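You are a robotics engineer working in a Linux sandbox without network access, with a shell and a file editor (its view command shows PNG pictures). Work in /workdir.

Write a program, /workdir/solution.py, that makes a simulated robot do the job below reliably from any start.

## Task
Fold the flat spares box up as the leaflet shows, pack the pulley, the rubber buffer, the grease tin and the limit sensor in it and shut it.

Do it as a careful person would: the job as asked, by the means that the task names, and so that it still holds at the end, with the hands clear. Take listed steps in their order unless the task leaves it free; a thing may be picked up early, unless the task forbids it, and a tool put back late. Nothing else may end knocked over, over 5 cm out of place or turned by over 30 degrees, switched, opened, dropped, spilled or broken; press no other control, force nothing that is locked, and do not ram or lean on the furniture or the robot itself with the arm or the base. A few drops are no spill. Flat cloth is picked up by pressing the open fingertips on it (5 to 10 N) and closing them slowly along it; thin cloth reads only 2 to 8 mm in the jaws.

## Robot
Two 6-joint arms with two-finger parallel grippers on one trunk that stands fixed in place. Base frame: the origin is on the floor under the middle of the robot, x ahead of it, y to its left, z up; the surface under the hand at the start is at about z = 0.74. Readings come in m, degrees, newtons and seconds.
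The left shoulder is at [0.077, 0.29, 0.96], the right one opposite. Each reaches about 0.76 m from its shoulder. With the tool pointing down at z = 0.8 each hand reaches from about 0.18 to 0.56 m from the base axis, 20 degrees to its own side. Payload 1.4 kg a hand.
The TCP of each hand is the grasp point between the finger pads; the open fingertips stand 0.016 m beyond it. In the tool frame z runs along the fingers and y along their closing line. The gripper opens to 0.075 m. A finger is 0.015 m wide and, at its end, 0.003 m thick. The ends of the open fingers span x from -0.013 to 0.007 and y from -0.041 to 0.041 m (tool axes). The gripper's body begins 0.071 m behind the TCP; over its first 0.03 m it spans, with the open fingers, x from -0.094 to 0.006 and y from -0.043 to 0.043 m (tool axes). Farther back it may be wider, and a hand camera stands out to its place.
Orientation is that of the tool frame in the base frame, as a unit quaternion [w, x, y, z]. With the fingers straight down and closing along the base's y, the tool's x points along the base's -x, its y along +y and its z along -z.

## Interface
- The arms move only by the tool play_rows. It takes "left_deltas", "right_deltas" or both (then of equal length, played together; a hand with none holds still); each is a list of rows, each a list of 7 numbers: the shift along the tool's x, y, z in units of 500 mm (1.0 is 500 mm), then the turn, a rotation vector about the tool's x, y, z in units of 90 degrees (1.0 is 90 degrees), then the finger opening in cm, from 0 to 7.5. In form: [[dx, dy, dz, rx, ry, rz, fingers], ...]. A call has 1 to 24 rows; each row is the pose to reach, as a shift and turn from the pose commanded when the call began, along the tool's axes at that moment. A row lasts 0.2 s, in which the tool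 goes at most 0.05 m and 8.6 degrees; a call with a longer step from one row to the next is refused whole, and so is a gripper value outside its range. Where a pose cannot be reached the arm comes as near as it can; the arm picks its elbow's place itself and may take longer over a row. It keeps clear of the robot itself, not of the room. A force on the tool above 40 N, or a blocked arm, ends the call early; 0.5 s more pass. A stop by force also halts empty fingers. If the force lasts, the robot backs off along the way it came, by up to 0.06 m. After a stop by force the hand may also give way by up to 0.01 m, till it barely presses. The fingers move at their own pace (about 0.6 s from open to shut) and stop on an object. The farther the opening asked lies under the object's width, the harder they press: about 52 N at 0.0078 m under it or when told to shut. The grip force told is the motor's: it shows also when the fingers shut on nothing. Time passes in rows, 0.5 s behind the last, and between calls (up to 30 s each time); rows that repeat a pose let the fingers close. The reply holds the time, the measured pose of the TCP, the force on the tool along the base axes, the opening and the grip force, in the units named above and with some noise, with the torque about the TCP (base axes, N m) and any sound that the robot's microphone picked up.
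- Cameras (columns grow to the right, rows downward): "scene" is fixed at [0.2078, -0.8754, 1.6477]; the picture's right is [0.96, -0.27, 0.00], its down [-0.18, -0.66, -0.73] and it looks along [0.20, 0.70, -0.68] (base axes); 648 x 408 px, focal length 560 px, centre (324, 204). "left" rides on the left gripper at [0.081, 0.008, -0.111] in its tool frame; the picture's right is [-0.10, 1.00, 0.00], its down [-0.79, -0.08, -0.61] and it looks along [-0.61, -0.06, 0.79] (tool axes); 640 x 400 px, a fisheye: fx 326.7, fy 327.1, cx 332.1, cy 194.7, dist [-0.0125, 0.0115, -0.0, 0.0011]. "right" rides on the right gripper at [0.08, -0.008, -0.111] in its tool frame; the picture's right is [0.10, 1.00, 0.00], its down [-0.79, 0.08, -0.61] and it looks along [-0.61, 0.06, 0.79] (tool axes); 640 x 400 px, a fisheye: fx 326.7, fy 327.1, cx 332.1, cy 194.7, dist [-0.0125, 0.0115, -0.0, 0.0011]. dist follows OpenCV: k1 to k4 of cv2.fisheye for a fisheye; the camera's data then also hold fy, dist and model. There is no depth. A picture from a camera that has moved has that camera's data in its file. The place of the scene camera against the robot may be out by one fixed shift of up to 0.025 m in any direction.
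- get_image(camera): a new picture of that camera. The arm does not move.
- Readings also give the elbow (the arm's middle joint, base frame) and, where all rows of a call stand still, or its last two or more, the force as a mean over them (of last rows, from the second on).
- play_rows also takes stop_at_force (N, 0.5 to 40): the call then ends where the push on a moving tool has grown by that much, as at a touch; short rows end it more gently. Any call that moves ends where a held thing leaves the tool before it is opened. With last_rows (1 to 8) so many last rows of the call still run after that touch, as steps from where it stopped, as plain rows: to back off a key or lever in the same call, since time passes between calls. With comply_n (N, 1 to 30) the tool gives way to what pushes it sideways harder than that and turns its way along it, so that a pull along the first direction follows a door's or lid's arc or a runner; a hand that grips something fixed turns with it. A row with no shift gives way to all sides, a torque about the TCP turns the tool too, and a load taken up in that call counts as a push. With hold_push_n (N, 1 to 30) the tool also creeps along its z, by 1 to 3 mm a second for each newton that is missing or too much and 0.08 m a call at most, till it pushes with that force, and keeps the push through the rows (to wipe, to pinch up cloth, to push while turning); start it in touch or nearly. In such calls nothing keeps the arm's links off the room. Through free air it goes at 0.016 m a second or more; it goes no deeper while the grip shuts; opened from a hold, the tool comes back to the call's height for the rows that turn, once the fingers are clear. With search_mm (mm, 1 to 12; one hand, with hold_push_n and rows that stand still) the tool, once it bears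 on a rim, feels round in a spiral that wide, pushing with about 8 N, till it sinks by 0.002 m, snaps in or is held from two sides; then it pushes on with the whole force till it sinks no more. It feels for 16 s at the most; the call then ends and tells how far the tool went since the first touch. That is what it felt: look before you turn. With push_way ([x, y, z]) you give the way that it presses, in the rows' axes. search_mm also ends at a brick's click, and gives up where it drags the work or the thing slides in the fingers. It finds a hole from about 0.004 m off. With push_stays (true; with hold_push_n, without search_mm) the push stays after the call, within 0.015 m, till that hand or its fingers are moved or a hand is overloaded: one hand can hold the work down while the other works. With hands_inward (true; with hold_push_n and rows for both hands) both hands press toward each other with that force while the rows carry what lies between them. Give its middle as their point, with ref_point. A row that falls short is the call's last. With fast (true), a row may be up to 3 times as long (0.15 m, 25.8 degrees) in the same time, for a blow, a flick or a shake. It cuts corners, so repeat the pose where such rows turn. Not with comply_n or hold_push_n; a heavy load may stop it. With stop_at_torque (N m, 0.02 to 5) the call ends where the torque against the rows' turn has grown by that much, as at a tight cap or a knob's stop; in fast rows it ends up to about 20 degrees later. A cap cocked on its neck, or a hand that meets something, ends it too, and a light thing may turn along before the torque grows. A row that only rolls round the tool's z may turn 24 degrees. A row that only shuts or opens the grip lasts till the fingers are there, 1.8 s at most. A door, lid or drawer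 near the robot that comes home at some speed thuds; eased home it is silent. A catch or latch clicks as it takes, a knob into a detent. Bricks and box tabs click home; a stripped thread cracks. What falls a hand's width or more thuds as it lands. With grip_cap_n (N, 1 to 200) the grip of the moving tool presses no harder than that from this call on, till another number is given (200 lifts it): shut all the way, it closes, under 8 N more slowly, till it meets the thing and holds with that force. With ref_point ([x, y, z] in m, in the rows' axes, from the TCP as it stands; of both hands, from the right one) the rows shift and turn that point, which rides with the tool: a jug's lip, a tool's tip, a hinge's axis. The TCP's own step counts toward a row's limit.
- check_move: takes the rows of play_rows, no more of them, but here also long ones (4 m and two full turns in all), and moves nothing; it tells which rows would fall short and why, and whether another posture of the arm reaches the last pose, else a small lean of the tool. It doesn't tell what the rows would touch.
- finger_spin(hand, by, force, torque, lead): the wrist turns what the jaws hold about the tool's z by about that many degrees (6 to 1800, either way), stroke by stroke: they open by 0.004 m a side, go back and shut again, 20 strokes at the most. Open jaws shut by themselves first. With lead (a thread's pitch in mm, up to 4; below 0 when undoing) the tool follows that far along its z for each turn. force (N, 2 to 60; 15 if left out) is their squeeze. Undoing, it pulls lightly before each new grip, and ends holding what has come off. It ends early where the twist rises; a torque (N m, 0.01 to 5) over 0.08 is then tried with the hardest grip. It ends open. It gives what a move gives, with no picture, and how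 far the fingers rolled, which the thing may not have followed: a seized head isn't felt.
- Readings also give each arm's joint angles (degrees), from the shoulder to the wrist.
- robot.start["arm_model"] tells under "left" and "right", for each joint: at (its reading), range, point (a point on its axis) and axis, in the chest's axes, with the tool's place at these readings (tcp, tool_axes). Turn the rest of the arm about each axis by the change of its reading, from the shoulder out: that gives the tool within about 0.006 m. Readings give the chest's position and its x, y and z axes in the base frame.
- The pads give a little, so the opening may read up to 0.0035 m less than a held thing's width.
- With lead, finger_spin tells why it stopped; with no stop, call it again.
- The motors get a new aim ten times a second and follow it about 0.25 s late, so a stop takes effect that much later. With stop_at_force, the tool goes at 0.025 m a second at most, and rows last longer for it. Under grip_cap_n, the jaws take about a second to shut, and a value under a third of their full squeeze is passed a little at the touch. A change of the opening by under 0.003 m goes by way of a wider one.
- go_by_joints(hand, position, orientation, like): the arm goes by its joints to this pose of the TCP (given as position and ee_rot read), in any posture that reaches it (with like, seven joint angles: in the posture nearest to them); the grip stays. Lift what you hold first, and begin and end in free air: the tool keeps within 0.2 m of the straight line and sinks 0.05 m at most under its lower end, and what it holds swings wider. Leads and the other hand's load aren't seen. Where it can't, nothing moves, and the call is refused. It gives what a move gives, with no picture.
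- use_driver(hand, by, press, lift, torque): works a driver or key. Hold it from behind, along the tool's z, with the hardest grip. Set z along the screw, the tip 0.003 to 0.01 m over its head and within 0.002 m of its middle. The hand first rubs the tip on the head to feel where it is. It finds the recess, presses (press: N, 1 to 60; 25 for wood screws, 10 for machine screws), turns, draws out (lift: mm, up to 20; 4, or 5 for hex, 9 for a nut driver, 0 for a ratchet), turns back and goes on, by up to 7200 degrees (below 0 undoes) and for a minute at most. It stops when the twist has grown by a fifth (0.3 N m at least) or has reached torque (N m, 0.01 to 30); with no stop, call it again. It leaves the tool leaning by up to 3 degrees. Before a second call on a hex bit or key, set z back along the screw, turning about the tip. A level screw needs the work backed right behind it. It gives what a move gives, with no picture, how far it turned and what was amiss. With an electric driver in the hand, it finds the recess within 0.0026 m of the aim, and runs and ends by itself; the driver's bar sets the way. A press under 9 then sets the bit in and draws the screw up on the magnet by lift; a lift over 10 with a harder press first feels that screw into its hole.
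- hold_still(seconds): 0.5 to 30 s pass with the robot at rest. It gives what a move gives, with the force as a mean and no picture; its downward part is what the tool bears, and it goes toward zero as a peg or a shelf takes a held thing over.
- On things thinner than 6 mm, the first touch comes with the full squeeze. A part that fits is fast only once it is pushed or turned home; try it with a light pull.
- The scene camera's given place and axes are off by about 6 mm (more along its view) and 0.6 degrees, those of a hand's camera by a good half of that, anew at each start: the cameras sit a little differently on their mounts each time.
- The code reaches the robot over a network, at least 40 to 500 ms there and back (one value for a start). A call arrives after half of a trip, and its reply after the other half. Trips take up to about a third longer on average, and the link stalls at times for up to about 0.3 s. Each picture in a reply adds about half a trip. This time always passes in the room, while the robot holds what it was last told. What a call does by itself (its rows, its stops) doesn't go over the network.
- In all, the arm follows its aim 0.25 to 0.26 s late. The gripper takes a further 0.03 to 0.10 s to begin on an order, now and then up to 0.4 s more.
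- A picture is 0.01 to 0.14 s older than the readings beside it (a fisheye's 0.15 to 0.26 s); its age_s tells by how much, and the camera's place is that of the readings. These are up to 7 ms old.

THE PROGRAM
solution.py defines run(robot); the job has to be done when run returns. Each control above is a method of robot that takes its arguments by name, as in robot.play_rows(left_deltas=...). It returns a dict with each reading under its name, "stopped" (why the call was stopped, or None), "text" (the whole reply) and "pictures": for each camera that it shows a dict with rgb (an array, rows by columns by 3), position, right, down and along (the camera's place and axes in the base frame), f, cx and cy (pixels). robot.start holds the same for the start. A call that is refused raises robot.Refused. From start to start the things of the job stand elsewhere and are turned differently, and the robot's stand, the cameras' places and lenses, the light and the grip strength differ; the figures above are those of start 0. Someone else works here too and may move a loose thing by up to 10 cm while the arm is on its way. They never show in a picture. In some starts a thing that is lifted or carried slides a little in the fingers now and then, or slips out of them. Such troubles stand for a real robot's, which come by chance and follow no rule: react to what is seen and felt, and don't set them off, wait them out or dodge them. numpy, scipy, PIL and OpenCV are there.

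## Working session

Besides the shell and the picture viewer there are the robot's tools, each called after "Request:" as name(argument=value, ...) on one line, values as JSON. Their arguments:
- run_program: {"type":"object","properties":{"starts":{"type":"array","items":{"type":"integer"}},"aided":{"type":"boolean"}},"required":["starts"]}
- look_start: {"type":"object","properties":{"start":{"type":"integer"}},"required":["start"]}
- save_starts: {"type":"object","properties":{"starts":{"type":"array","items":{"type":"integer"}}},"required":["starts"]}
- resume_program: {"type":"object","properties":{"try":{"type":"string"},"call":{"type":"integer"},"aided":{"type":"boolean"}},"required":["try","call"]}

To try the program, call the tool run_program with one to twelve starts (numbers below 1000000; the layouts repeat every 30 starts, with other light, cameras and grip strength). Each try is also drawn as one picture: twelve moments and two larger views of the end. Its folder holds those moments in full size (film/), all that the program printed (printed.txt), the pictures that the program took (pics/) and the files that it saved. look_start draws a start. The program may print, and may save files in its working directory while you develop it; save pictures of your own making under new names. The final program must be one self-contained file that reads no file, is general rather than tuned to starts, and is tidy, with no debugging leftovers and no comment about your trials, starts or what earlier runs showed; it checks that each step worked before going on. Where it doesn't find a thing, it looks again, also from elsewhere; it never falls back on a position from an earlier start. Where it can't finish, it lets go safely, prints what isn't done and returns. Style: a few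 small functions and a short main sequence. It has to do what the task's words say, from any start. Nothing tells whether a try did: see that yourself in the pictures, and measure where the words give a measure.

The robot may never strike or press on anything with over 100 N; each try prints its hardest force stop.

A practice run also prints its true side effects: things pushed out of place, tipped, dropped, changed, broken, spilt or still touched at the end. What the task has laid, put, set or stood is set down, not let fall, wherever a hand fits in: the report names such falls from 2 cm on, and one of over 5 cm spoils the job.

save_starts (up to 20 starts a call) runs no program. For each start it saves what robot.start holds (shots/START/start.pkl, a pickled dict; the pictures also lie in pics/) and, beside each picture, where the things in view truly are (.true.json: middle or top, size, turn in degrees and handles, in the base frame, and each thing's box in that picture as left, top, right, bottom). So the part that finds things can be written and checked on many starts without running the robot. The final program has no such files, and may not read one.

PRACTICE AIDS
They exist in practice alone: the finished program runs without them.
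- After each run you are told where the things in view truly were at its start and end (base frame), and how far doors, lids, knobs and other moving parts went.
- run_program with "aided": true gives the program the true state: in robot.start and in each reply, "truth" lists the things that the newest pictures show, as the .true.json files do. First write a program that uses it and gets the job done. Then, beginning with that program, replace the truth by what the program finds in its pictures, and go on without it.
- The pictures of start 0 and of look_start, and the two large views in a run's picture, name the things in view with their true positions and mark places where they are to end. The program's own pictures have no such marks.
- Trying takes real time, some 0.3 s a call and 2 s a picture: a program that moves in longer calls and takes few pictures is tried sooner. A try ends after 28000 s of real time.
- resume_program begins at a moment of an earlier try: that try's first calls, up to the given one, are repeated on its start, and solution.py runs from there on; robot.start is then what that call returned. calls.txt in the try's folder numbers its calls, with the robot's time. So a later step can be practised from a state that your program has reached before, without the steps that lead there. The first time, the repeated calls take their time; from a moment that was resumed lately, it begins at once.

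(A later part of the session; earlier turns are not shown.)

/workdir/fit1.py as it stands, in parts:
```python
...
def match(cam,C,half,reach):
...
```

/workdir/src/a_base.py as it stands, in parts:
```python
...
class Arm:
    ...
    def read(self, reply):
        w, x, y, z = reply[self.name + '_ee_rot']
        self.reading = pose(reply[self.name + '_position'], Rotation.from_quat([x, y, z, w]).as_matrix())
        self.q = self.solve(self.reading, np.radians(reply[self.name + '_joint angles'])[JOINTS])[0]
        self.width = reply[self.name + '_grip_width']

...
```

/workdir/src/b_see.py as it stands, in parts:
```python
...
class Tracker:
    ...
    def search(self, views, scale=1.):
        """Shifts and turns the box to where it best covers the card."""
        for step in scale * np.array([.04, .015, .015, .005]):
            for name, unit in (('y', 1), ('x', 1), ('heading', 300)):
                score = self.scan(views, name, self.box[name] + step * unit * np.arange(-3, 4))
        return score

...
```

```bash
cd /workdir; sed -n '/^1[6-9][0-9]\|^26[4-9]\|^27[0-2]/p' runs/080_start17/det.txt | grep -v resync | sed 's/| [lL] .*| R/| R/' | cut -c1-200; grep -n "^def " seq.py
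```

```text
160 slide_box | L [-15 140 25] lag[-3 0 -0] w9.0 F[6 -2 -1] want[0 0 0] | r [-10 -286 119] lag[-1 2 1] w0.0 F[-1 -0 -0] want[0 0 0]
161 release_wall | L [0 75 85] lag[-0 -2 0] w40.0 F[0 -1 -4] want[0 0 0] | r [-42 -352 119] lag[-0 2 1] w0.0 F[-1 -0 1] want[0 0 0]
162 release_wall l 0.99 d[1 -0 0]   
163 hold_down | L [1 -117 63] lag[-1 2 -0] w0.0 F[-2 0 3] want[0 0 0] | r [-38 -352 119] lag[-0 2 1] w0.0 F[-1 -1 -0] want[0 0 0]
164 hold_down l 0.98 d[2 2 1]   
165 hold_down | L [-1 -147 1] lag[2 1 -2] w0.0 F[-3 5 25] want[0 0 18] | r [-36 -349 119] lag[-0 2 1] w0.0 F[-0 0 0] want[0 0 0]
166 lift_edge | R [83 -265 39] lag[1 -0 0] w59.9 F[-0 -0 2] want[0 0 0]
167 lift_edge r 0.94 d[0 3 1] Fwing=1(0)  
168 pry | R [82 -234 21] lag[0 0 -0] w66.9 F[-8 -2 1] want[0 0 0]
169 pry | R [74 -233 6] lag[-4 -1 -0] w67.2 F[-2 -3 5] want[3 0 0]
170 pry | R [72 -236 2] lag[-3 0 1] w66.6 F[-1 -1 25] want[3 0 17]
171 pry | R [79 -235 1] lag[-9 -0 2] w50.4 F[0 -1 22] want[2 0 17]
172 pry | R [81 -234 2] lag[-11 -1 1] w42.8 F[3 -1 17] want[2 0 13]
173 pry | R [71 -236 10] lag[4 -0 2] w23.5 F[-6 -3 21] want[0 0 14]
174 pry | R [86 -265 40] lag[-1 -0 -1] w60.2 F[-3 -1 1] want[0 0 0]
175 pry r 0.97 d[-2 1 -0] Fwing=1(1)  
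175    pry far wing excess 3.6 h1.0 gap4 N13
176 pry | R [83 -232 20] lag[-1 -2 1] w67.2 F[-8 -2 2] want[0 0 0]
177 pry | R [75 -232 6] lag[-5 -2 -0] w67.5 F[4 -1 3] want[3 0 0]
178 pry | R [76 -233 10] lag[1 -1 1] w67.2 F[-6 -2 1] want[0 0 0]
179 pry | R [71 -231 7] lag[-1 -2 -0] w67.5 F[-3 -2 2] want[3 0 0]
180 pry | R [69 -233 3] lag[-0 -3 0] w66.9 F[-3 -3 26] want[3 0 17]
181 pry | R [78 -234 1] lag[-9 -2 2] w46.5 F[0 -1 22] want[2 0 17]
182 pry | R [70 -234 11] lag[3 -2 1] w28.0 F[-1 -1 14] want[0 0 14]
183 pry | R [87 -264 39] lag[-2 -1 -0] w60.2 F[-8 -3 1] want[0 0 0]
184 pry r 0.93 d[-0 -0 -0] Fwing=1(0)  
184    pry far wing excess 7.3 h1.8 gap1 N17
185 pry | R [82 -232 20] lag[-0 -1 0] w67.2 F[-7 -2 1] want[0 0 0]
186 pry | R [75 -232 6] lag[-4 -1 0] w67.5 F[2 -3 1] want[3 0 0]
187 pry | R [77 -232 11] lag[0 -2 -0] w67.2 F[-7 -3 2] want[0 0 0]
188 pry | R [72 -231 6] lag[-2 -3 1] w67.5 F[-4 -1 2] want[3 0 0]
189 pry | R [70 -234 2] lag[-1 -2 1] w66.9 F[-1 -0 22] want[3 0 17]
190 pry | R [78 -233 1] lag[-8 -3 2] w49.0 F[-0 -1 22] want[2 0 17]
191 pry | R [80 -232 2] lag[-10 -3 1] w42.0 F[4 -1 17] want[2 0 13]
192 pry | R [70 -235 9] lag[5 -1 2] w22.4 F[-7 -3 22] want[0 0 14]
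193 pry | R [86 -266 40] lag[-2 0 -1] w59.6 F[-6 -1 2] want[0 0 0]
194 pry r 0.94 d[0 1 0] Fwing=1(1)  
194    pry far wing excess 2.8 h1.8 gap2 N13
195 pry | R [83 -232 20] lag[-1 -1 0] w66.6 F[-7 -2 1] want[0 0 0]
196 pry | R [75 -233 6] lag[-4 -1 0] w66.9 F[2 -2 4] want[3 0 0]
197 pry | R [77 -232 11] lag[-0 -1 0] w66.6 F[-6 -2 2] want[0 0 0]
198 pry | R [73 -232 6] lag[-3 -2 0] w66.9 F[5 1 2] want[3 0 0]
199 pry | R [72 -233 3] lag[-3 -2 0] w66.4 F[-2 -2 25] want[3 0 17]
264 pry | R [81 -232 21] lag[1 -1 -0] w67.2 F[-6 -2 2] want[0 0 0]
265 pry | R [75 -231 5] lag[-4 -2 1] w67.5 F[2 -2 2] want[3 0 0]
266 pry | R [77 -232 11] lag[0 -2 0] w67.2 F[-6 -2 2] want[0 0 0]
267 pry | R [72 -232 6] lag[-2 -2 1] w67.5 F[-3 -2 2] want[3 0 0]
268 pry | R [70 -234 2] lag[-1 -2 1] w66.9 F[-3 -4 26] want[3 0 17]
269 pry | R [76 -234 0] lag[-7 -1 3] w47.0 F[0 -1 22] want[2 0 17]
270 pry | R [75 -233 13] lag[-2 -3 -2] w34.7 F[-0 -2 10] want[0 0 14]
271 pry | R [86 -264 39] lag[-2 -1 0] w59.6 F[-7 -1 1] want[0 0 0]
272 pry r 0.91 d[-1 -0 -0] Fwing=12(13)  
272    pry far wing excess 7.8 h1.8 gap2 N17
4:def up(way,dz): return Way(shift(z=dz)@way.tip,way.grip)
5:def upright(T,height):
9:def lift_off(b,arms,dz=.06):
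11:def go(b,arm,way,height=.08,**kw):
18:def park(b,arm):
21:def drag(b):
33:def hold(b,arm,place,lean,force=20):
38:def unhold(b,arm):
41:def brace(holder,ways,share=.7):
45:def both(b,arm,ways,**kw):
48:def moment(angle,width): return width*np.interp(angle,[0,20,90,150],[0,.65,.8,.95])
49:def pry(b,arm,name,along,turn,lead=5.5,roll=0,cap=10,press=17,top=30,gap=.008,inside=.020):
66:def sweep(b,arm,name,along,turn,roll=0,top=168,width=.146,w=.055,trace=False):
91:def lift_edge(b,arm,name,along,turn,lead=4.4,**kw):
95:def raise_panel(b,arm,name,along,turn,top=168,roll=0,width=.146,w=.055,**kw):
98:def ear(b,arm,name,top=135):
112:def wall_edge(f,d):
115:def raise_wall(b,arm,w=.025):
127:def pinch_side(b,arm,name,y=-.05):
134:def roll_wall(b,arm,along=0):
155:def wall_way(P,z,w,rows=1): return Way(P@shift(0,.073,z)@DOWN,w,rows=rows)
156:def grip_wall(b,arm):
159:def free_wall(b,arm):
162:def slide(b,arm,goal):
165:def lid_frame(f,l): return rx(f)@shift(y=.0471)@rx(l)
166:def lift_lid(b,arm):
173:def lid_way(b,f,l,tilt,w=.075,back=0,push=1,bite=.025,rows=1):
177:def raise_lid(b,arm):
183:def crush_ear(b,arm,name,top=174,r=.04):
193:def corner_way(b,out,w,rows=1,press=0): return Way(b.box.pose@shift(-.0715,.05,.032)@rx(-48)@shift(z=out)@rz(-90)@DOWN,w,-press*Z,rows)
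194:def grip_corner(b,arm):
197:def free_corner(b,arm):
200:def tuck_way(H,f,l,g,D=.04,E=.025,w=None,tilt=None,press=1.5,rows=1):
205:def backstop(b,arm):
208:def grasp_pose(arm,p,heading,lean): return pose(p)@rz(heading)@ry(-lean)@DOWN
209:def least_lean(arm,p,heading):
213:def pack(b,name,slot):
227:def press_wall(b,arm,lean=46,force=9):
230:def flap_way(H,f,l,g,tilt,E=.014,back=0,dz=0,push=3.5,rows=1):
234:def rub_lid(b,arm):
241:def flap_way(H,f,l,g,tilt,E=.012,back=0,dz=0,push=3.5,rows=1,w=.05):
245:def rub_lid(b,arm):
252:def lift_lid(b,arm):
259:def lift_lid(b,arm):
267:def shut(b):
281:def tuck(b):
290:def corner(H,slope,tilt,w,D=.04,press=0,rows=1,f=88):
293:def tuck(b,D=.038):
303:def on_lid(H,slope,r,lean=38,w=.03,F=(0,0,0),rows=1,f=87):
306:def tuck(b):
317:def on_flap(H,slope,g,E=.024,out=0,push=0,rows=1,lean=38):
320:def shut(b):
330:def tuck(b,r=.055):
```

```bash
cd /workdir; python3 - <<'E'
import glob,re
for f in sorted(glob.glob('runs/0[5-8]*/out.txt')):
    L=open(f).read().split('\n'); out=[]
    for a,b in zip(L,L[1:]):
        m=re.match(r'\d+ +pry (.*) excess (.*)',b)
        if m:
            k={'wall top':'top','far side':'FS','near side':'NS','far wing':'Fwing','near wing':'Nwing','flap':'flap'}[m[1]]
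            r=re.search(k+r'=-?\d+\((.*?)\)',a); out.append(f"{k}={r and r[1]} {m[2].replace('gap','g').replace(' ',',')}")
    if out: print(f[5:16],' | '.join(out)[:330])
E
```

```text
Traceback (most recent call last):
  File "<stdin>", line 7, in <module>
KeyError: 'inner wall lead 4.4'
```

```bash
cd /workdir; ls; wc -l src/*.py; cat mk.sh; cat show.sh; cat ed.py
```

```text
__pycache__
cal.pkl
cal0.npy
coll.py
core.py
cpl.py
dev.py
ed.py
exp.py
fake.py
fit0.py
fit1.py
fit2.py
fit3.py
fit4.py
fit5.py
fit6.py
geo.py
items.py
lay.py
lib.py
mk.sh
mont.py
mounts.pkl
off.py
old
pics
runs
seq.py
sh2.sh
shots
show.sh
solution.py
src
start0
stiff.py
t1.py
t2.py
t3.py
t4.py
t5.py
t6.py
tips0.py
tips1.py
util.py
v
views.pkl
views2.pkl
  313 src/a_base.py
  241 src/b_see.py
   93 src/c_parts.py
  149 src/d_work.py
   95 src/e_carry.py
  402 src/f_fold.py
  137 src/g_shut.py
   24 src/zcoll.py
  137 src/zdev.py
 1591 total
#!/bin/bash
# mk.sh 'python lines for run'  (no argument: the final program)
cd /workdir
if [ -z "$1" ]; then cat src/[a-g]_*.py > solution.py; else cat src/[a-g]_*.py src/zcoll.py src/zdev.py > solution.py; echo "$1" >> solution.py; fi
python3 -m py_compile solution.py
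#!/bin/bash
# show.sh RUN [grep -v pattern]: a short log; looks that went well and changed nothing are left out
for d in /workdir/runs/$(printf %03d $1)_start${3:-*}; do echo "== ${d##*/}"; python3 - "$d" "${2:-xxxx}" <<'P'
import sys,re
out=[]
for l in open(sys.argv[1]+'/out.txt'):
    l=l.rstrip()
    if re.search(sys.argv[2],l): continue
    m=re.match(r'(\d+) (\w+) ([lr]) (LOST )?([\d.]+) d\[(.*?)\] *(.*?) *(e\[.*?\])? *(slow.*)?$',l)
    if m:
        d=max(abs(int(x)) for x in m[6].split()); odd=m[4] or float(m[5])<.85 or d>6
        ang=[a for a in m[7].split()]
        if m[2] in('hold_down','lift_edge','drag_blank') and not odd and len(ang)<2: continue
        out.append(f"{m[1]} {m[2]}"+(f" {m[4] or ''}{m[5]} d[{m[6]}] {m[8] or ''}" if odd else '')+' '+' '.join(ang)); continue
    m=re.match(r'\d+ +pry .* excess (.*)',l)
    if m: out[-1]+=' x'+m[1]; continue
    if ' gauge ' in l: continue
    l=re.sub(r'hand out of reach, approached as far as the arm can: row \d+ \(row','reach',l)
    l=re.sub(r'the force on the tool passed its limit at (\d+) N.*',r'\1N',l); l=re.sub(r' +',' ',l).replace('the arm would meet','')
    out.append(l[:150]+('\n' if 'SAVE' in l else ''))
print('; '.join(out).replace('\n; ','\n'))
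P
tail -3 $d/printed.txt | cut -c1-200; done
def sub(p,*pairs):
    p='/workdir/src/'+p; s=open(p).read()
    for a,b in zip(pairs[::2],pairs[1::2]):
        assert s.count(a)==1,(p,a,s.count(a))
        s=s.replace(a,b)
    open(p,'w').write(s)
def fn(p,name,new):
    """replace a top-level function or a method (Class.name)"""
    import ast
    p='/workdir/src/'+p; s=open(p).read(); body=ast.parse(s).body
    for part in name.split('.'):
        node=[n for n in body if getattr(n,'name',None)==part][0]; body=node.body
    L=s.split('\n'); a=min([node.lineno]+[d.lineno for d in node.decorator_list])-1; b=node.end_lineno
    if not new:
        while b<len(L) and not L[b].strip(): b+=1
    L[a:b]=new.strip('\n').split('\n') if new else []
    open(p,'w').write('\n'.join(L))
```

```bash
cd /workdir; cat src/a_base.py
```

```text
"""Folds the flat spares box as its leaflet shows, packs the four parts in it and shuts it.

The hand cameras follow the outline of a hinged model of the box. The same fit calibrates the arms, whose
readings are some degrees off. Lengths are in metres, forces in newtons and the card's angles in degrees.
"""
import re
from collections import namedtuple

import cv2
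import numpy as np
from numpy.linalg import inv, norm
from scipy.spatial.transform import Rotation


class Mishap(Exception):
    """Something went otherwise than planned."""


# ---------------------------------------------------------------- geometry

def pose(place=(0, 0, 0), axes=np.eye(3)):
    T = np.eye(4)
    T[:3, :3], T[:3, 3] = axes, place
    return T


def shift(x=0., y=0., z=0.):
    return pose((x, y, z))


def rotation(vector):
    return cv2.Rodrigues(np.array(vector, float))[0]


def rotvec(axes):
    return Rotation.from_matrix(axes).as_rotvec()


def rx(degrees):
    return pose(axes=rotation([np.radians(degrees), 0, 0]))


def ry(degrees):
    return pose(axes=rotation([0, np.radians(degrees), 0]))


def rz(degrees):
    return pose(axes=rotation([0, 0, np.radians(degrees)]))


def cos(degrees):
    return np.cos(np.radians(degrees))


def sin(degrees):
    return np.sin(np.radians(degrees))


def bearing(vector):
    return np.degrees(np.arctan2(vector[1], vector[0]))


def twist(six):
    return pose(six[:3], rotation(six[3:]))


def apply(T, points):
    return np.asarray(points, float) @ T[:3, :3].T + T[:3, 3]


def between(A, B, share):
    turn = rotvec(A[:3, :3].T @ B[:3, :3])
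    return pose(A[:3, 3] + share * (B[:3, 3] - A[:3, 3]), A[:3, :3] @ rotation(share * turn))


def steps(A, B, length, degrees):
    """How many steps of at most this length and turn lead from one pose to another."""
    turn = np.degrees(norm(rotvec(A[:3, :3].T @ B[:3, :3])))
    return max(1, int(np.ceil(max(norm(A[:3, 3] - B[:3, 3]) / length, turn / degrees))))


TABLE = .74
UP = np.array([0, 0, 1.])
DOWN = np.diag([-1., 1, -1, 1])     # fingers down, closing along y, camera toward the robot
TIP = shift(z=.016)


# ---------------------------------------------------------------- the arms

JOINTS = [0, 1, 3, 4, 5, 6]                             # those of the seven readings that move
STIFFNESS = np.array([250, 300, 300, 40, 12, 10.])      # of the joints' control, N m / rad
FLEX = np.array([0, .0006, .0005, .011, .014, 0])       # that the motors don't read, rad / N m
FRICTION = np.radians([.06, .2, .1, .38, .6, .65])      # by how much each joint trails its command
CAMERAS = {'left': twist([.0805, .0079, -.1119, -.4966, -.5482, 1.6015]),
           'right': twist([.0804, -.0079, -.1114, -.5338, -.4839, 1.4151])}

# An arm's errors: joint offsets, place of its foot, seat of its camera, flex, and what is left near the last posture.
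OFFSET, FOOT, SEAT, SAG, LOCAL = (slice(i, i + 6) for i in range(0, 30, 6))
ARM_DOUBT = np.r_[[.04] * 6, [.006] * 3, [.01] * 3, .002, .002, .004, [.003] * 3,
                  1e-4, .001, .001, .008, .012, .012, [.003] * 6]

# Where the fingertips are to be, their opening, the force they are to exert, and the least number of rows to take.
Way = namedtuple('Way', 'tip grip force rows', defaults=(0., np.zeros(3), 1))


class Arm:
    """The kinematics of one arm, and what it was last told."""

    def __init__(self, name, start, errors):
        model, chest = start['arm_model'][name], np.array([0, 0, start['chest position'][2]])
        self.name, self.side, self.errors = name, 1 if name == 'left' else -1, errors
        self.zero, self.limits = np.radians(model['at'])[JOINTS], np.radians(model['range'])[JOINTS]
        self.points, self.axes = np.array(model['point'])[JOINTS] + chest, np.array(model['axis'])[JOINTS]
        self.axes /= norm(self.axes, axis=1)[:, None]
        self.tool = pose(model['tcp'] + chest, Rotation.from_matrix(np.transpose(model['tool_axes'])).as_matrix())
        self.limits[2, 0] = np.radians(16)      # the elbow stays short of straight
        self.errors[SAG] = FLEX
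        self.read(start)
        self.commanded, self.in_step, self.slack = self.reading, True, np.zeros(6)
        self.way = Way(self.tip(), self.width)

    def read(self, reply):
        w, x, y, z = reply[self.name + '_ee_rot']
        self.reading = pose(reply[self.name + '_position'], Rotation.from_quat([x, y, z, w]).as_matrix())
        self.q = self.solve(self.reading, np.radians(reply[self.name + '_joint angles'])[JOINTS])[0]
        self.width = reply[self.name + '_grip_width']

    def chain(self, q):
        """The tool's pose, and each joint's axis with a point on it."""
        T, points, axes = np.eye(4), np.zeros((6, 3)), np.zeros((6, 3))
        for i, (point, axis) in enumerate(zip(self.points, self.axes)):
            points[i], axes[i] = apply(T, point), T[:3, :3] @ axis
            turn = rotation(axis * (q[i] - self.zero[i]))
            T = T @ pose(point - turn @ point, turn)
        return T @ self.tool, axes, points

    def solve(self, goal, q):
        """The joint angles for a pose of the tool, and by how much they miss it."""
        for _ in range(60):
            T, axes, points = self.chain(q)
            miss = np.r_[goal[:3, 3] - T[:3, 3], .2 * rotvec(goal[:3, :3] @ T[:3, :3].T)]
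            if norm(miss) < 2e-5:
                break
            J = np.c_[np.cross(axes, T[:3, 3] - points), .2 * axes]
            step = np.linalg.solve(J @ J.T + (2e-5 + .1 * norm(miss)) * np.eye(6), J @ miss)
            q, before = np.clip(q + step * min(1, .4 / abs(step).max()), *self.limits.T), q
            if norm(q - before) < 1e-4:
                break
        return q, norm(miss)

    def posture(self, tip, q):
        return self.solve(inv(self.foot()) @ tip @ inv(TIP), q)

    def reaches(self, tip):
        return self.posture(tip, self.zero)[1] < .001

    def weight(self, q):
        """The torques of gravity at the joints."""
        T, axes, p = self.chain(q)
        centres = np.array([p[0], (p[1] + p[2]) / 2, (p[2] + p[3]) / 2, (p[3] + p[4]) / 2, p[5], apply(T, [-.04, 0, -.09])])
        masses = np.array([0, 1.47, .98, .47, .4, .7])
        levers = np.cumsum((masses[:, None] * centres)[::-1], 0)[::-1] - np.cumsum(masses[::-1])[::-1, None] * p
        return (axes * np.cross(levers, -9.81 * UP)).sum(1)

    def foot(self):
        return pose(self.points[0]) @ twist(self.errors[FOOT]) @ pose(-self.points[0])

    def unread(self, weight):
        return self.errors[OFFSET] + self.errors[LOCAL] + self.errors[SAG] * weight

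    def hand(self, q, weight):
        """Where the unloaded tool truly is at these readings."""
        return self.foot() @ self.chain(q + self.unread(weight))[0]

    def tip(self):
        return self.hand(self.q, self.weight(self.q)) @ TIP

    def lag(self):
        """How far the fingertips trail their way point, with the flex under the force that they exert."""
        T, axes, points = self.chain(self.q)
        levers = np.cross(axes, (T @ TIP)[:3, 3] - points)
        return (self.way.tip - self.tip())[:3, 3] + (FLEX * (levers @ self.way.force)) @ levers

    def command(self, tip, force, before):
        """The pose to command so that the fingertips get to their place and push with this force."""
        q = self.posture(tip, before)[0]
        self.slack = np.clip(self.slack + 4 * (q - before), -FRICTION, FRICTION)
        T, axes, points = self.chain(q)
        torque = np.cross(axes, (T @ TIP)[:3, 3] - points) @ force
        aim = q + self.slack + torque * (1 / STIFFNESS + FLEX) - self.unread(self.weight(q))
        return self.chain(np.clip(aim, *(self.limits + [.02, -.02]).T))[0], q

    def rows(self, ways, speed):
        """The way points as one pose to command and one finger opening for each row."""
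        rows, before = [], self.commanded
        q = self.posture(self.way.tip, self.q)[0]
        for way in ways:
            last, self.way = self.way, way
            count = max(way.rows, steps(last.tip, way.tip, speed * .2, 8))
            for s in np.arange(1, count + 1) / count:
                T, q = self.command(between(last.tip, way.tip, s), (1 - s) * last.force + s * way.force, q)
                parts = steps(before, T, .048, 8.4)
                rows += [(between(before, T, (k + 1) / parts), (1 - s) * last.grip + s * way.grip) for k in range(parts)]
                before = T
        return rows

    def delta(self, T, grip):
        step = inv(self.commanded) @ T
        return np.r_[step[:3, 3] / .5, rotvec(step[:3, :3]) / (np.pi / 2), np.clip(grip * 100, 0, 7.5)].tolist()


# ---------------------------------------------------------------- the box

CARD = .0026

# In the blank's frame: y points to the front wall, x to the side far from the robot. Heading is the way from the
# crease to the free edge. The outline is that of the far half, or of the far one of a pair.
Panel = namedtuple('Panel', 'parent crease heading length outline')
PANELS = {
    'base': Panel(None, (0, 0), 0, 0, [(.0715, .0765), (.0715, -.0765)]),
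    'front wall': Panel('base', (0, .0765), 90, .0471, [(.0728, .1236), (.0728, .0765)]),
    'wall top': Panel('front wall', (0, .1236), 90, .0527, [(.068, .1305), (.068, .1236)]),
    'inner wall': Panel('wall top', (0, .1305), 90, .0458, [(.021, .1763), (.022, .1792), (.055, .1792), (.056, .1763),
                                                           (.067, .1763), (.067, .1305)]),
    'back wall': Panel('base', (0, -.0765), -90, .0471, [(.0728, -.0765), (.0728, -.1236)]),
    'lid': Panel('back wall', (0, -.1236), -90, .143, [(.0675, -.1236), (.0675, -.2666)]),
    'flap': Panel('lid', (0, -.2666), -90, .0385, [(.0624, -.2666), (.0514, -.3051)]),
    'far side': Panel('base', (.0715, 0), 0, .0472, [(.0715, .0732), (.1187, .0732), (.1187, -.0732), (.0715, -.0732)]),
    'far front ear': Panel('far side', (.0955, .0732), 90, .0606, [(.0745, .0732), (.0745, .1338), (.1063, .1338),
                                                                  (.1169, .115), (.1169, .0732)]),
    'far back ear': Panel('far side', (.0955, -.0732), -90, .0545, [(.074, -.0732), (.074, -.1277), (.1065, -.1277),
                                                                   (.1168, -.108), (.1168, -.0732)]),
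    'far wing': Panel('lid', (.067, -.1953), 0, .0392, [(.067, -.128), (.0753, -.1302), (.0875, -.1416), (.099, -.1574),
                                                       (.1062, -.1735), (.1062, -.245), (.067, -.26)]),
}


def complete(panels):
    """Adds the near halves and the near ones of each pair."""
    for name, panel in list(panels.items()):
        mirror = [(-x, y) for x, y in panel.outline]
        if name.startswith('far'):
            panels[name.replace('far', 'near')] = Panel(panel.parent.replace('far', 'near'), (-panel.crease[0], panel.crease[1]),
                                                        180 - panel.heading, panel.length, mirror)
        else:
            panels[name] = panel._replace(outline=panel.outline + mirror[::-1])


def sample_outlines():
    """Points some 4 mm apart round each panel: the panel's number, the point and the direction of its edge."""
    samples = []
    for number, panel in enumerate(PANELS.values()):
        corners = np.c_[panel.outline, np.zeros(len(panel.outline))]
        for a, b in zip(corners, np.roll(corners, -1, 0)):
            count = round(norm(b - a) / .004)
            samples += [(number, a + (b - a) * (k + .5) / count, (b - a) / norm(b - a)) for k in range(count) if count > 1]
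    return map(np.array, zip(*samples))


complete(PANELS)
OWNERS, POINTS, TANGENTS = sample_outlines()
FACES = np.stack([POINTS, POINTS + CARD * UP])
# For each crease, a frame with x along it, y along the unfolded panel and z the way that it folds.
CREASES = {name: shift(*panel.crease, CARD / 2) @ rz(panel.heading - 90) for name, panel in PANELS.items()}
# The state of the box. The wall top's angle is the roll over both of its creases.
STATE = ['x', 'y', 'heading'] + [name for name in PANELS if name not in ('base', 'inner wall')]


def split_roll(roll):
    """The angles of those two creases: the one that is bent first gives more readily, till it lies on the ears."""
    top = min(.75 * roll, 92)
    return top, roll - top


class Box:
    """Where the box lies and how far each crease is folded."""

    def __init__(self, state):
        self.state = state

    def __getitem__(self, name):
        return self.state[STATE.index(name)]

    def __setitem__(self, name, value):
        self.state[STATE.index(name)] = value

    def update(self, angles):
        for name, angle in dict(angles).items():
            self[name] = angle

    @property
    def pose(self):
        return shift(self['x'], self['y'], TABLE) @ rz(self['heading'])

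    def lies_at(self, place, within):
        off = inv(place) @ self.pose
        return norm(off[:2, 3]) < within and abs(bearing(off[:, 0])) < 400 * within

    def motions(self, changed=()):
        """For each panel, the motion from the blank's frame to where it is, or would be with some angles changed."""
        motions, angles = {'base': self.pose}, {**dict(zip(STATE, self.state)), **dict(changed)}
        angles['wall top'], angles['inner wall'] = split_roll(angles['wall top'])
        for name, panel in list(PANELS.items())[1:]:
            motions[name] = motions[panel.parent] @ CREASES[name] @ rx(angles[name]) @ inv(CREASES[name])
        return motions

    def crease(self, name, changed=()):
        return self.motions(changed)[PANELS[name].parent] @ CREASES[name]

    def place(self, points, owners=OWNERS):
        """Where these points of the blank are now."""
        motions = np.array(list(self.motions().values()))[owners]
        return np.einsum('nij,...nj->...ni', motions[:, :3, :3], points) + motions[:, :3, 3]
```

```bash
cd /workdir; cat src/b_see.py src/d_work.py
```

```text
# ---------------------------------------------------------------- seeing

TABLE_COLOUR = np.array([.82, 1, .905])
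# The outline of an open finger in the tool's frame: (y, z) along its outer edge and (x, z) along its inner one.
FINGER_OUTER = np.array([(3.4, 14), (4.1, 10), (4.9, 4), (6.5, -2), (7, -8), (9.1, -14), (12.5, -22), (15.8, -30),
                         (19.1, -38)]) / 1000
FINGER_INNER = np.array([(-4.1, 14), (-5.5, 10), (-10.6, 4), (-17.9, -2), (-25.1, -10), (-29.4, -18), (-33.1, -26),
                         (-38, -34)]) / 1000


def pixels(image, uv):
    """The image's values at these places; zero outside it."""
    places = np.float32(uv).reshape(len(uv), -1, 2)
    return cv2.remap(image, places, None, cv2.INTER_LINEAR).reshape(uv.shape[:-1] + image.shape[2:])


def across(tangents):
    return tangents[:, ::-1] * [1, -1] / (norm(tangents, axis=1)[:, None] + 1e-9)


class View:
    """A hand camera's picture, with the posture that it was taken in."""

    def __init__(self, arm, picture):
        self.arm, self.lens, self.q, self.width, self.weight = arm, picture, arm.q, arm.width, arm.weight(arm.q)
        self.rgb = cv2.GaussianBlur(np.float32(picture['rgb']), (0, 0), .8)
        table = self.rgb[self.rgb[..., 0] < .9 * self.rgb[..., 1] - 3]
        if len(table) > 3000:
            self.rgb *= TABLE_COLOUR / np.median(table / table[:, 1:2], 0)
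        red, green, blue = cv2.split(self.rgb)
        self.hue = (red - green) / (red + green + 20)
        is_card = (self.hue > .04) & (self.hue < .2) & (blue > .5 * green)
        self.card = np.float32(is_card) - (self.hue < -.045)        # 1 on card, -1 on the table, else 0

    def camera(self):
        return self.arm.hand(self.q, self.weight) @ CAMERAS[self.arm.name] @ twist(self.arm.errors[SEAT])

    def project(self, points, camera=None):
        x, y, z = np.moveaxis(apply(inv(self.camera() if camera is None else camera), points), -1, 0)
        radius = np.hypot(x, y) + 1e-9
        angle = np.minimum(np.arctan2(radius, z), 1.8)
        scale = angle * np.polyval([*self.lens['dist'][::-1], 1], angle ** 2) / radius
        return np.stack([self.lens['cx'] + self.lens['f'] * scale * x, self.lens['cy'] + self.lens['fy'] * scale * y], -1)

    def silhouette(self, outlines):
        mask = np.zeros(self.card.shape, np.uint8)
        for face in np.int32(outlines * 8):
            for polygon in np.split(face, np.flatnonzero(np.diff(OWNERS)) + 1):
                cv2.fillPoly(mask, [polygon], 1, shift=3)
        return mask

    def overlap(self, points):
        """The pixels of card, less those of table, that a box with these outline points would cover."""
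        return self.card[self.silhouette(self.project(points)) > 0].sum()

    def contour(self, box):
        """The model's outer contour: points of the blank, their panels, their pixels and the normals there."""
        outlines = self.project(box.place(FACES))
        mask = self.silhouette(outlines)
        tangents = self.project(box.place(POINTS + .004 * TANGENTS)) - outlines[0]
        index = np.tile(np.flatnonzero(norm(tangents, axis=1) > 1.5), 2)
        normals = across(tangents[index]) * np.repeat([1, -1], len(index) // 2)[:, None]
        face = (outlines[:, index] * normals).sum(2).argmax(0)
        uv = outlines[face, index]
        if not len(uv):
            return uv, uv, uv, uv
        outer = ~pixels(mask, uv[:, None] + normals[:, None] * np.c_[[2.5, 5, 9]]).any(1)
        outer &= (uv > 4).all(1) & (uv < np.array(mask.shape[::-1]) - 5).all(1)
        return FACES[face, index][outer], OWNERS[index][outer], uv[outer], normals[outer]


def find_edges(image, sides, uv, normals, reach):
    """How far along each normal the image falls off, with `sides` positive before and negative after; NaN if nowhere."""
    offsets = np.arange(-reach - 3, reach + 3.1, .5)
    lines = uv[:, None] + normals[:, None] * offsets[:, None]
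    values, signs = pixels(image, lines), pixels(sides, lines)
    fall = values[:, 4:-8] - values[:, 8:-4]
    score = fall * (signs[:, :-12] > .5) * (signs[:, 12:] < -.5) * np.exp(-.5 * (offsets[6:-6] / reach) ** 2)
    best = score.argmax(1)
    near = np.take_along_axis(fall, np.clip(best[:, None] + np.arange(-3, 4), 0, fall.shape[1] - 1), 1)
    near = np.maximum(near - .5 * near.max(1, keepdims=True), 1e-9)
    return np.where(score.max(1) > .03, offsets[6:-6][best] + near @ np.arange(-1.5, 2, .5) / near.sum(1), np.nan)


class Tracker:
    """A Kalman filter over the errors of both arms and the state of the box."""
    ARMS = {'left': slice(0, 30), 'right': slice(30, 60)}
    BOX = slice(60, None)

    def __init__(self):
        self.state = np.zeros(60 + len(STATE))
        self.spread = np.diag(np.r_[ARM_DOUBT, ARM_DOUBT, np.ones(len(STATE))] ** 2)
        self.box, self.postures = Box(self.state[self.BOX]), dict.fromkeys(self.ARMS, 0)
        self.fast = set()       # the panels that can no longer move

    def doubt_box(self, place, angles):
        """Drops what is known of the box but its present estimate."""
        angles = [.05 if name in self.fast else angle for name, angle in zip(STATE[3:], angles)]
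        self.spread[self.BOX] = self.spread[:, self.BOX] = 0
        self.spread[self.BOX, self.BOX] = np.diag(np.r_[place, place, 400 * place, angles] ** 2)

    def doubt_posture(self, view):
        """The local part of an arm's errors fades as its joints turn."""
        name = view.arm.name
        local, kept = np.arange(60)[self.ARMS[name]][LOCAL], np.exp(-.1 - norm(view.q - self.postures[name]))
        self.postures[name] = view.q
        self.state[local] *= kept
        self.spread[local] *= kept
        self.spread[:, local] *= kept
        self.spread[local, local] += (1 - kept ** 2) * ARM_DOUBT[LOCAL] ** 2

    def update(self, predict, normals, offsets, prior, noise):
        """One robust Gauss-Newton step toward the edges found. Gives the state's covariance after it."""
        found = np.isfinite(offsets)
        now, doubts = predict(), np.sqrt(np.diag(self.spread))
        slopes = np.zeros((found.sum(), len(self.state)))
        for i, step in enumerate(doubts * .01):
            self.state[i] += step
            slopes[:, i] = ((predict() - now) * normals).sum(1)[found] / step
            self.state[i] -= step
        offsets = misfit = offsets[found]
        misfit, offsets = misfit * .3, offsets + slopes @ (self.state - prior)
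        for _ in range(4):
            weighted = slopes.T / (noise ** 2 + (2 * misfit) ** 2)
            spread = np.linalg.solve(np.eye(len(prior)) + self.spread @ weighted @ slopes, self.spread)
            self.state[:] = prior + spread @ weighted @ offsets
            misfit = offsets - slopes @ (self.state - prior)
        return (spread + spread.T) / 2

    def seat_camera(self, view):
        """Finds how the camera sits on the hand from the outline of the open fingers."""
        half, points, tangents, outward = view.width / 2, [], [], []
        for side in (1, -1):
            outer = [(.006, side * (half + y), z) for y, z in FINGER_OUTER]
            inner = [(x, side * half, z) for x, z in FINGER_INNER]
            points += outer + inner
            tangents += [*np.gradient(outer, axis=0), *np.gradient(inner, axis=0)]
            outward += [(0, side * .001, 0)] * len(outer) + [(-.001, 0, 0)] * len(inner)

        def predict(aside=0):
            return view.project(np.add(points, aside), CAMERAS[view.arm.name] @ twist(view.arm.errors[SEAT]))

        normals = across(predict(np.array(tangents) * .1) - predict())
        normals *= np.sign(((predict(outward) - predict()) * normals).sum(1))[:, None]
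        dark, prior = -np.log(view.rgb.max(2) + 8), self.state.copy()
        sides = np.sign(dark - cv2.blur(dark, (11, 11)))
        for reach in (14, 8, 4, 2):
            offsets = find_edges(dark / 4, sides, predict(), normals, reach)
            spread = self.update(predict, normals, offsets, prior, max(1, reach / 3))
        self.spread = spread

    def follow(self, view, reaches=(20, 10, 5, 3)):
        """Fits the model to the edges between card and table. Gives the share of its contour that then agrees."""
        prior, spread = self.state.copy(), self.spread
        for reach in reaches:
            points, owners, uv, normals = view.contour(self.box)
            if len(uv) < 10:
                return 0
            offsets = find_edges(view.hue, view.card, uv, normals, reach)
            spread = self.update(lambda: view.project(self.box.place(points, owners)), normals, offsets, prior,
                                 max(1.2, reach / 3))
        self.spread = spread
        return self.agreement(view)

    def agreement(self, view):
        _, _, uv, normals = view.contour(self.box)
        if not len(uv):
            return 0
        inside, outside = (pixels(view.card, uv + normals * step) for step in (-2.5, 2.5))
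        right, wrong = ((inside > .5) & (outside < -.5)).sum(), ((inside < -.5) | (outside > .5)).sum()
        return right / (right + wrong + 2)

    def scan(self, views, name, values, pull=0.):
        """Sets one figure of the box to the value at which it best covers the card; `pull` favours the present one."""
        present, scores = self.box[name], []
        for value in values:
            self.box[name] = value
            points = self.box.place(FACES)
            scores.append(sum(view.overlap(points) for view in views) - pull * abs(value - present))
        self.box[name] = values[np.argmax(scores)]
        return max(scores)

    def search(self, views, scale=1.):
        """Shifts and turns the box to where it best covers the card."""
        for step in scale * np.array([.04, .015, .015, .005]):
            for name, unit in (('y', 1), ('x', 1), ('heading', 300)):
                score = self.scan(views, name, self.box[name] + step * unit * np.arange(-3, 4))
        return score

    def calibrate(self, views):
        """Finds the flat blank and fits the arms' errors to all views of it. Tells whether they agree."""
        tries, before = [], (self.state.copy(), self.spread.copy())
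        for heading in range(-180, 180, 60):
            self.box.state[:3] = .35 - .06 * sin(heading), .06 * cos(heading), heading
            tries.append((self.search(views[:4]), *self.box.state[:3]))
        self.box.state[:3] = max(tries)[1:]
        self.doubt_box(.03, np.full(len(STATE) - 3, .3))
        for view in sorted(views, key=lambda view: -view.overlap(self.box.place(FACES))):
            self.doubt_posture(view)
            self.follow(view, (40, 20, 10, 5, 3))
        if np.median([self.agreement(view) for view in views]) > .8:
            return True
        self.state[:], self.spread = before
        return False

    def recover(self, views):
        """Finds the box again after it may have been moved or bent. Tells whether the views then agree."""
        start, tries = self.box.state.copy(), []
        for turn in (0, -30, 30):
            self.box.state[:] = start
            self.box['heading'] += turn
            tries.append((self.search(views), *self.box.state[:3]))
        self.box.state[:3] = max(tries)[1:]
        for _ in range(2):
            for name in [name for name in STATE[3:] if name not in self.fast]:
                self.scan(views, name, np.arange(0, 186 if name == 'wall top' else 96, 5.), 6)
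            self.search(views, .2)
        self.doubt_box(.01, [8 if self.box[name] > 3 else 3 for name in STATE[3:]])
        for view in views:
            self.doubt_posture(view)
            self.follow(view, (12, 6, 3))
        return np.median([self.agreement(view) for view in views]) > .75

    def track(self, view, moved):
        """Follows the box into a new view, searching more widely as long as it doesn't agree."""
        self.doubt_posture(view)
        self.doubt_box(.004, [10 if name in moved else 3 if self.box[name] > 5 else .7 for name in STATE[3:]])
        state, spread = self.state.copy(), self.spread
        for scale in (0, .3, 1):
            if scale:
                self.search([view], scale)
            self.follow(view, (16, 8))
            for name in moved:
                self.scan([view], name, self.box[name] + np.arange(-90, 40, 3)[::-1].clip(-self.box[name]), 12)
            self.state[:60], self.spread = state[:60], spread
            if self.follow(view, (8, 4, 3)) > .75:
                return True
            self.state[:], self.spread = state, spread
        return False


# ---------------------------------------------------------------- moving and looking

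class Worker:
    """Both arms with their cameras, and what is known of the box, the parts and the table."""

    def __init__(self, robot):
        self.robot, self.tracker = robot, Tracker()
        self.left, self.right = self.arms = [Arm(name, robot.start, self.tracker.state[errors])
                                             for name, errors in Tracker.ARMS.items()]
        self.box, self.parts, self.packed, self.sounds = self.tracker.box, {}, set(), ''
        self.free = self.station = None      # the free table, and where the box was last put

    def note(self, reply):
        for arm in self.arms:
            arm.read(reply)
        self.sounds += reply['text']
        return reply

    def move(self, plans, speed=.2, settle=1, **options):
        """Takes the arms through their way points together."""
        paths = {arm: arm.rows(ways, speed) for arm, ways in plans.items()}
        rows = [{arm: path[min(k, len(path) - 1)] for arm, path in paths.items()}
                for k in range(max(map(len, paths.values())) + settle)]
        upsets = 0
        while rows:
            batch = [row for row in rows[:24] if len(row) == len(rows[0])]
            deltas = {arm.name + '_deltas': [arm.delta(*row[arm]) for row in batch] for arm in batch[0]}
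            reply = self.note(self.robot.play_rows(**deltas, **options))
            cut = re.search(r'(?:stopped in|out of reach[^:]*:) row (\d+)', reply['text'])
            played, upsets = int(cut[1]) if cut else len(batch), upsets + bool(cut or reply['stopped'])
            rows, last = rows[played:], batch[played - 1]
            for arm in last:
                arm.commanded = last[arm][0]
                arm.in_step &= arm.name + ' hand out of reach' not in reply['text']
            if upsets > 8 or reply['stopped'] and 'left the tool' not in reply['text']:
                for arm in self.arms:
                    arm.commanded, arm.way, arm.in_step = arm.reading, Way(arm.tip(), arm.way.grip), False
                raise Mishap('a move was stopped')
            if reply['stopped']:        # card that springs off a finger stops both arms too: take up their aims again
                aims = {arm: last.get(arm, (arm.commanded, arm.way.grip)) for arm in self.arms}
                count = max(2, *(steps(arm.reading, T, .048, 8.4) for arm, (T, _) in aims.items()))
                rows = [{arm: (between(arm.reading, T, (k + 1) / count), grip) for arm, (T, grip) in aims.items()}
                        for k in range(count)] + rows
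                for arm in self.arms:
                    arm.commanded, arm.in_step = arm.reading, False

    def hover(self, arm, ways, **options):
        """A move that ends in free air. Rows are relative, so after a stop or a shortfall the pose is given in full."""
        self.move({arm: ways}, **options)
        if not arm.in_step:
            T, q = arm.command(ways[-1].tip, np.zeros(3), arm.q)
            x, y, z, w = Rotation.from_matrix(T[:3, :3]).as_quat()
            try:
                self.note(self.robot.go_by_joints(hand=arm.name, position=T[:3, 3].tolist(), orientation=[w, x, y, z],
                                                  like=np.insert(np.degrees(q), 2, 0).tolist()))
            except self.robot.Refused:
                return
            arm.commanded, arm.way, arm.in_step = T, ways[-1], True

    def go(self, arm, way, height=.075, **options):
        """To a way point in free air; a long way leads over everything lower than `height`."""
        ways = []
        if norm((arm.way.tip - way.tip)[:2, 3]) > .04:
            ways = [raised(end, TABLE + height - end.tip[2, 3]) for end in (arm.way, way) if end.tip[2, 3] < TABLE + height]
        self.hover(arm, ways + [way], **options)

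    def park(self, arm):
        self.go(arm, Way(shift(.32, arm.side * .24, TABLE + .12) @ DOWN, arm.way.grip))

    def braced(self, arm, ways, **options):
        """One hand works while the other, which holds the box down, pushes back."""
        holder = self.left if arm is self.right else self.right
        held = holder.way
        return self.move({arm: ways, holder: [Way(held.tip, held.grip, held.force * UP - .7 * way.force * (1 - UP), way.rows)
                                              for way in ways]}, **options)

    def view(self, arm):
        return View(arm, self.robot.get_image(camera=arm.name)['pictures'][arm.name])

    def look(self, arm, expected=()):
        """Brings the model up to date with a new picture; `expected` gives the angles that were just changed."""
        self.box.update(expected)
        if not self.tracker.track(self.view(arm), expected) or not self.box.lies_at(self.station, .03):
            raise Mishap('the box is not where it should be')


def raised(way, height):
    return Way(shift(z=height) @ way.tip, way.grip)


def backed(way, length):
    """The way point drawn back along the fingers."""
    return Way(way.tip @ shift(z=-length), way.grip)


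def insist(what, done, act, tries=3):
    """Acts until a check holds."""
    for _ in range(tries):
        if done():
            return
        act()
    if not done():
        raise Mishap(what)


# Where the left hand looks from, mirrored for the right: x, y, height, heading, lean.
VIEWPOINTS = [(.24, .16, .22, 0, -3), (.36, .15, .22, 0, 5), (.47, .18, .19, 0, 24), (.38, .16, .14, -65, 5)]


def leaning(place, heading, lean):
    """The hand's pose with the fingers leaning toward a heading."""
    return pose(place) @ rz(heading) @ ry(-lean) @ DOWN


def look_around(bot, viewpoints):
    views = []
    for x, y, height, heading, lean in viewpoints:
        bot.move({arm: [raised(arm.way, max(0, TABLE + .13 - arm.way.tip[2, 3])),
                        Way(leaning((x, arm.side * y, TABLE + height), arm.side * heading, lean), .075)] for arm in bot.arms})
        views += [bot.view(arm) for arm in bot.arms]
    return views


def find_parts(bot, views, names):
    """Notes where these parts are; looks from more places for those that it misses."""
    for x, y in ((.42, .13), (.44, .3), (.53, .14), (.54, .28), (None, None)):
        found = {name: [seen for view in views for seen in sightings(view, name)] for name in names}
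        bot.parts.update({name: max(seen, key=lambda s: s.score) for name, seen in found.items() if seen})
        names = [name for name in names if not found[name]]
        if not names:
            return
        if x:
            views = look_around(bot, [(x, y, .15, 0, 200 * (x - .39))])
    raise Mishap('not found: ' + ', '.join(names))


def survey(bot):
    """Calibrates the arms on the flat blank, and finds the parts and the free table."""
    views = look_around(bot, VIEWPOINTS)
    for view in views[2:6]:
        bot.tracker.seat_camera(view)
    if not bot.tracker.calibrate(views):
        views = look_around(bot, [(x + .03, y + .08, *rest) for x, y, *rest in VIEWPOINTS])
        if not bot.tracker.calibrate(views):
            raise Mishap('the flat box was not found')
    find_parts(bot, views, PARTS)
    bot.free = free_table(views, bot.box, bot.parts)
```

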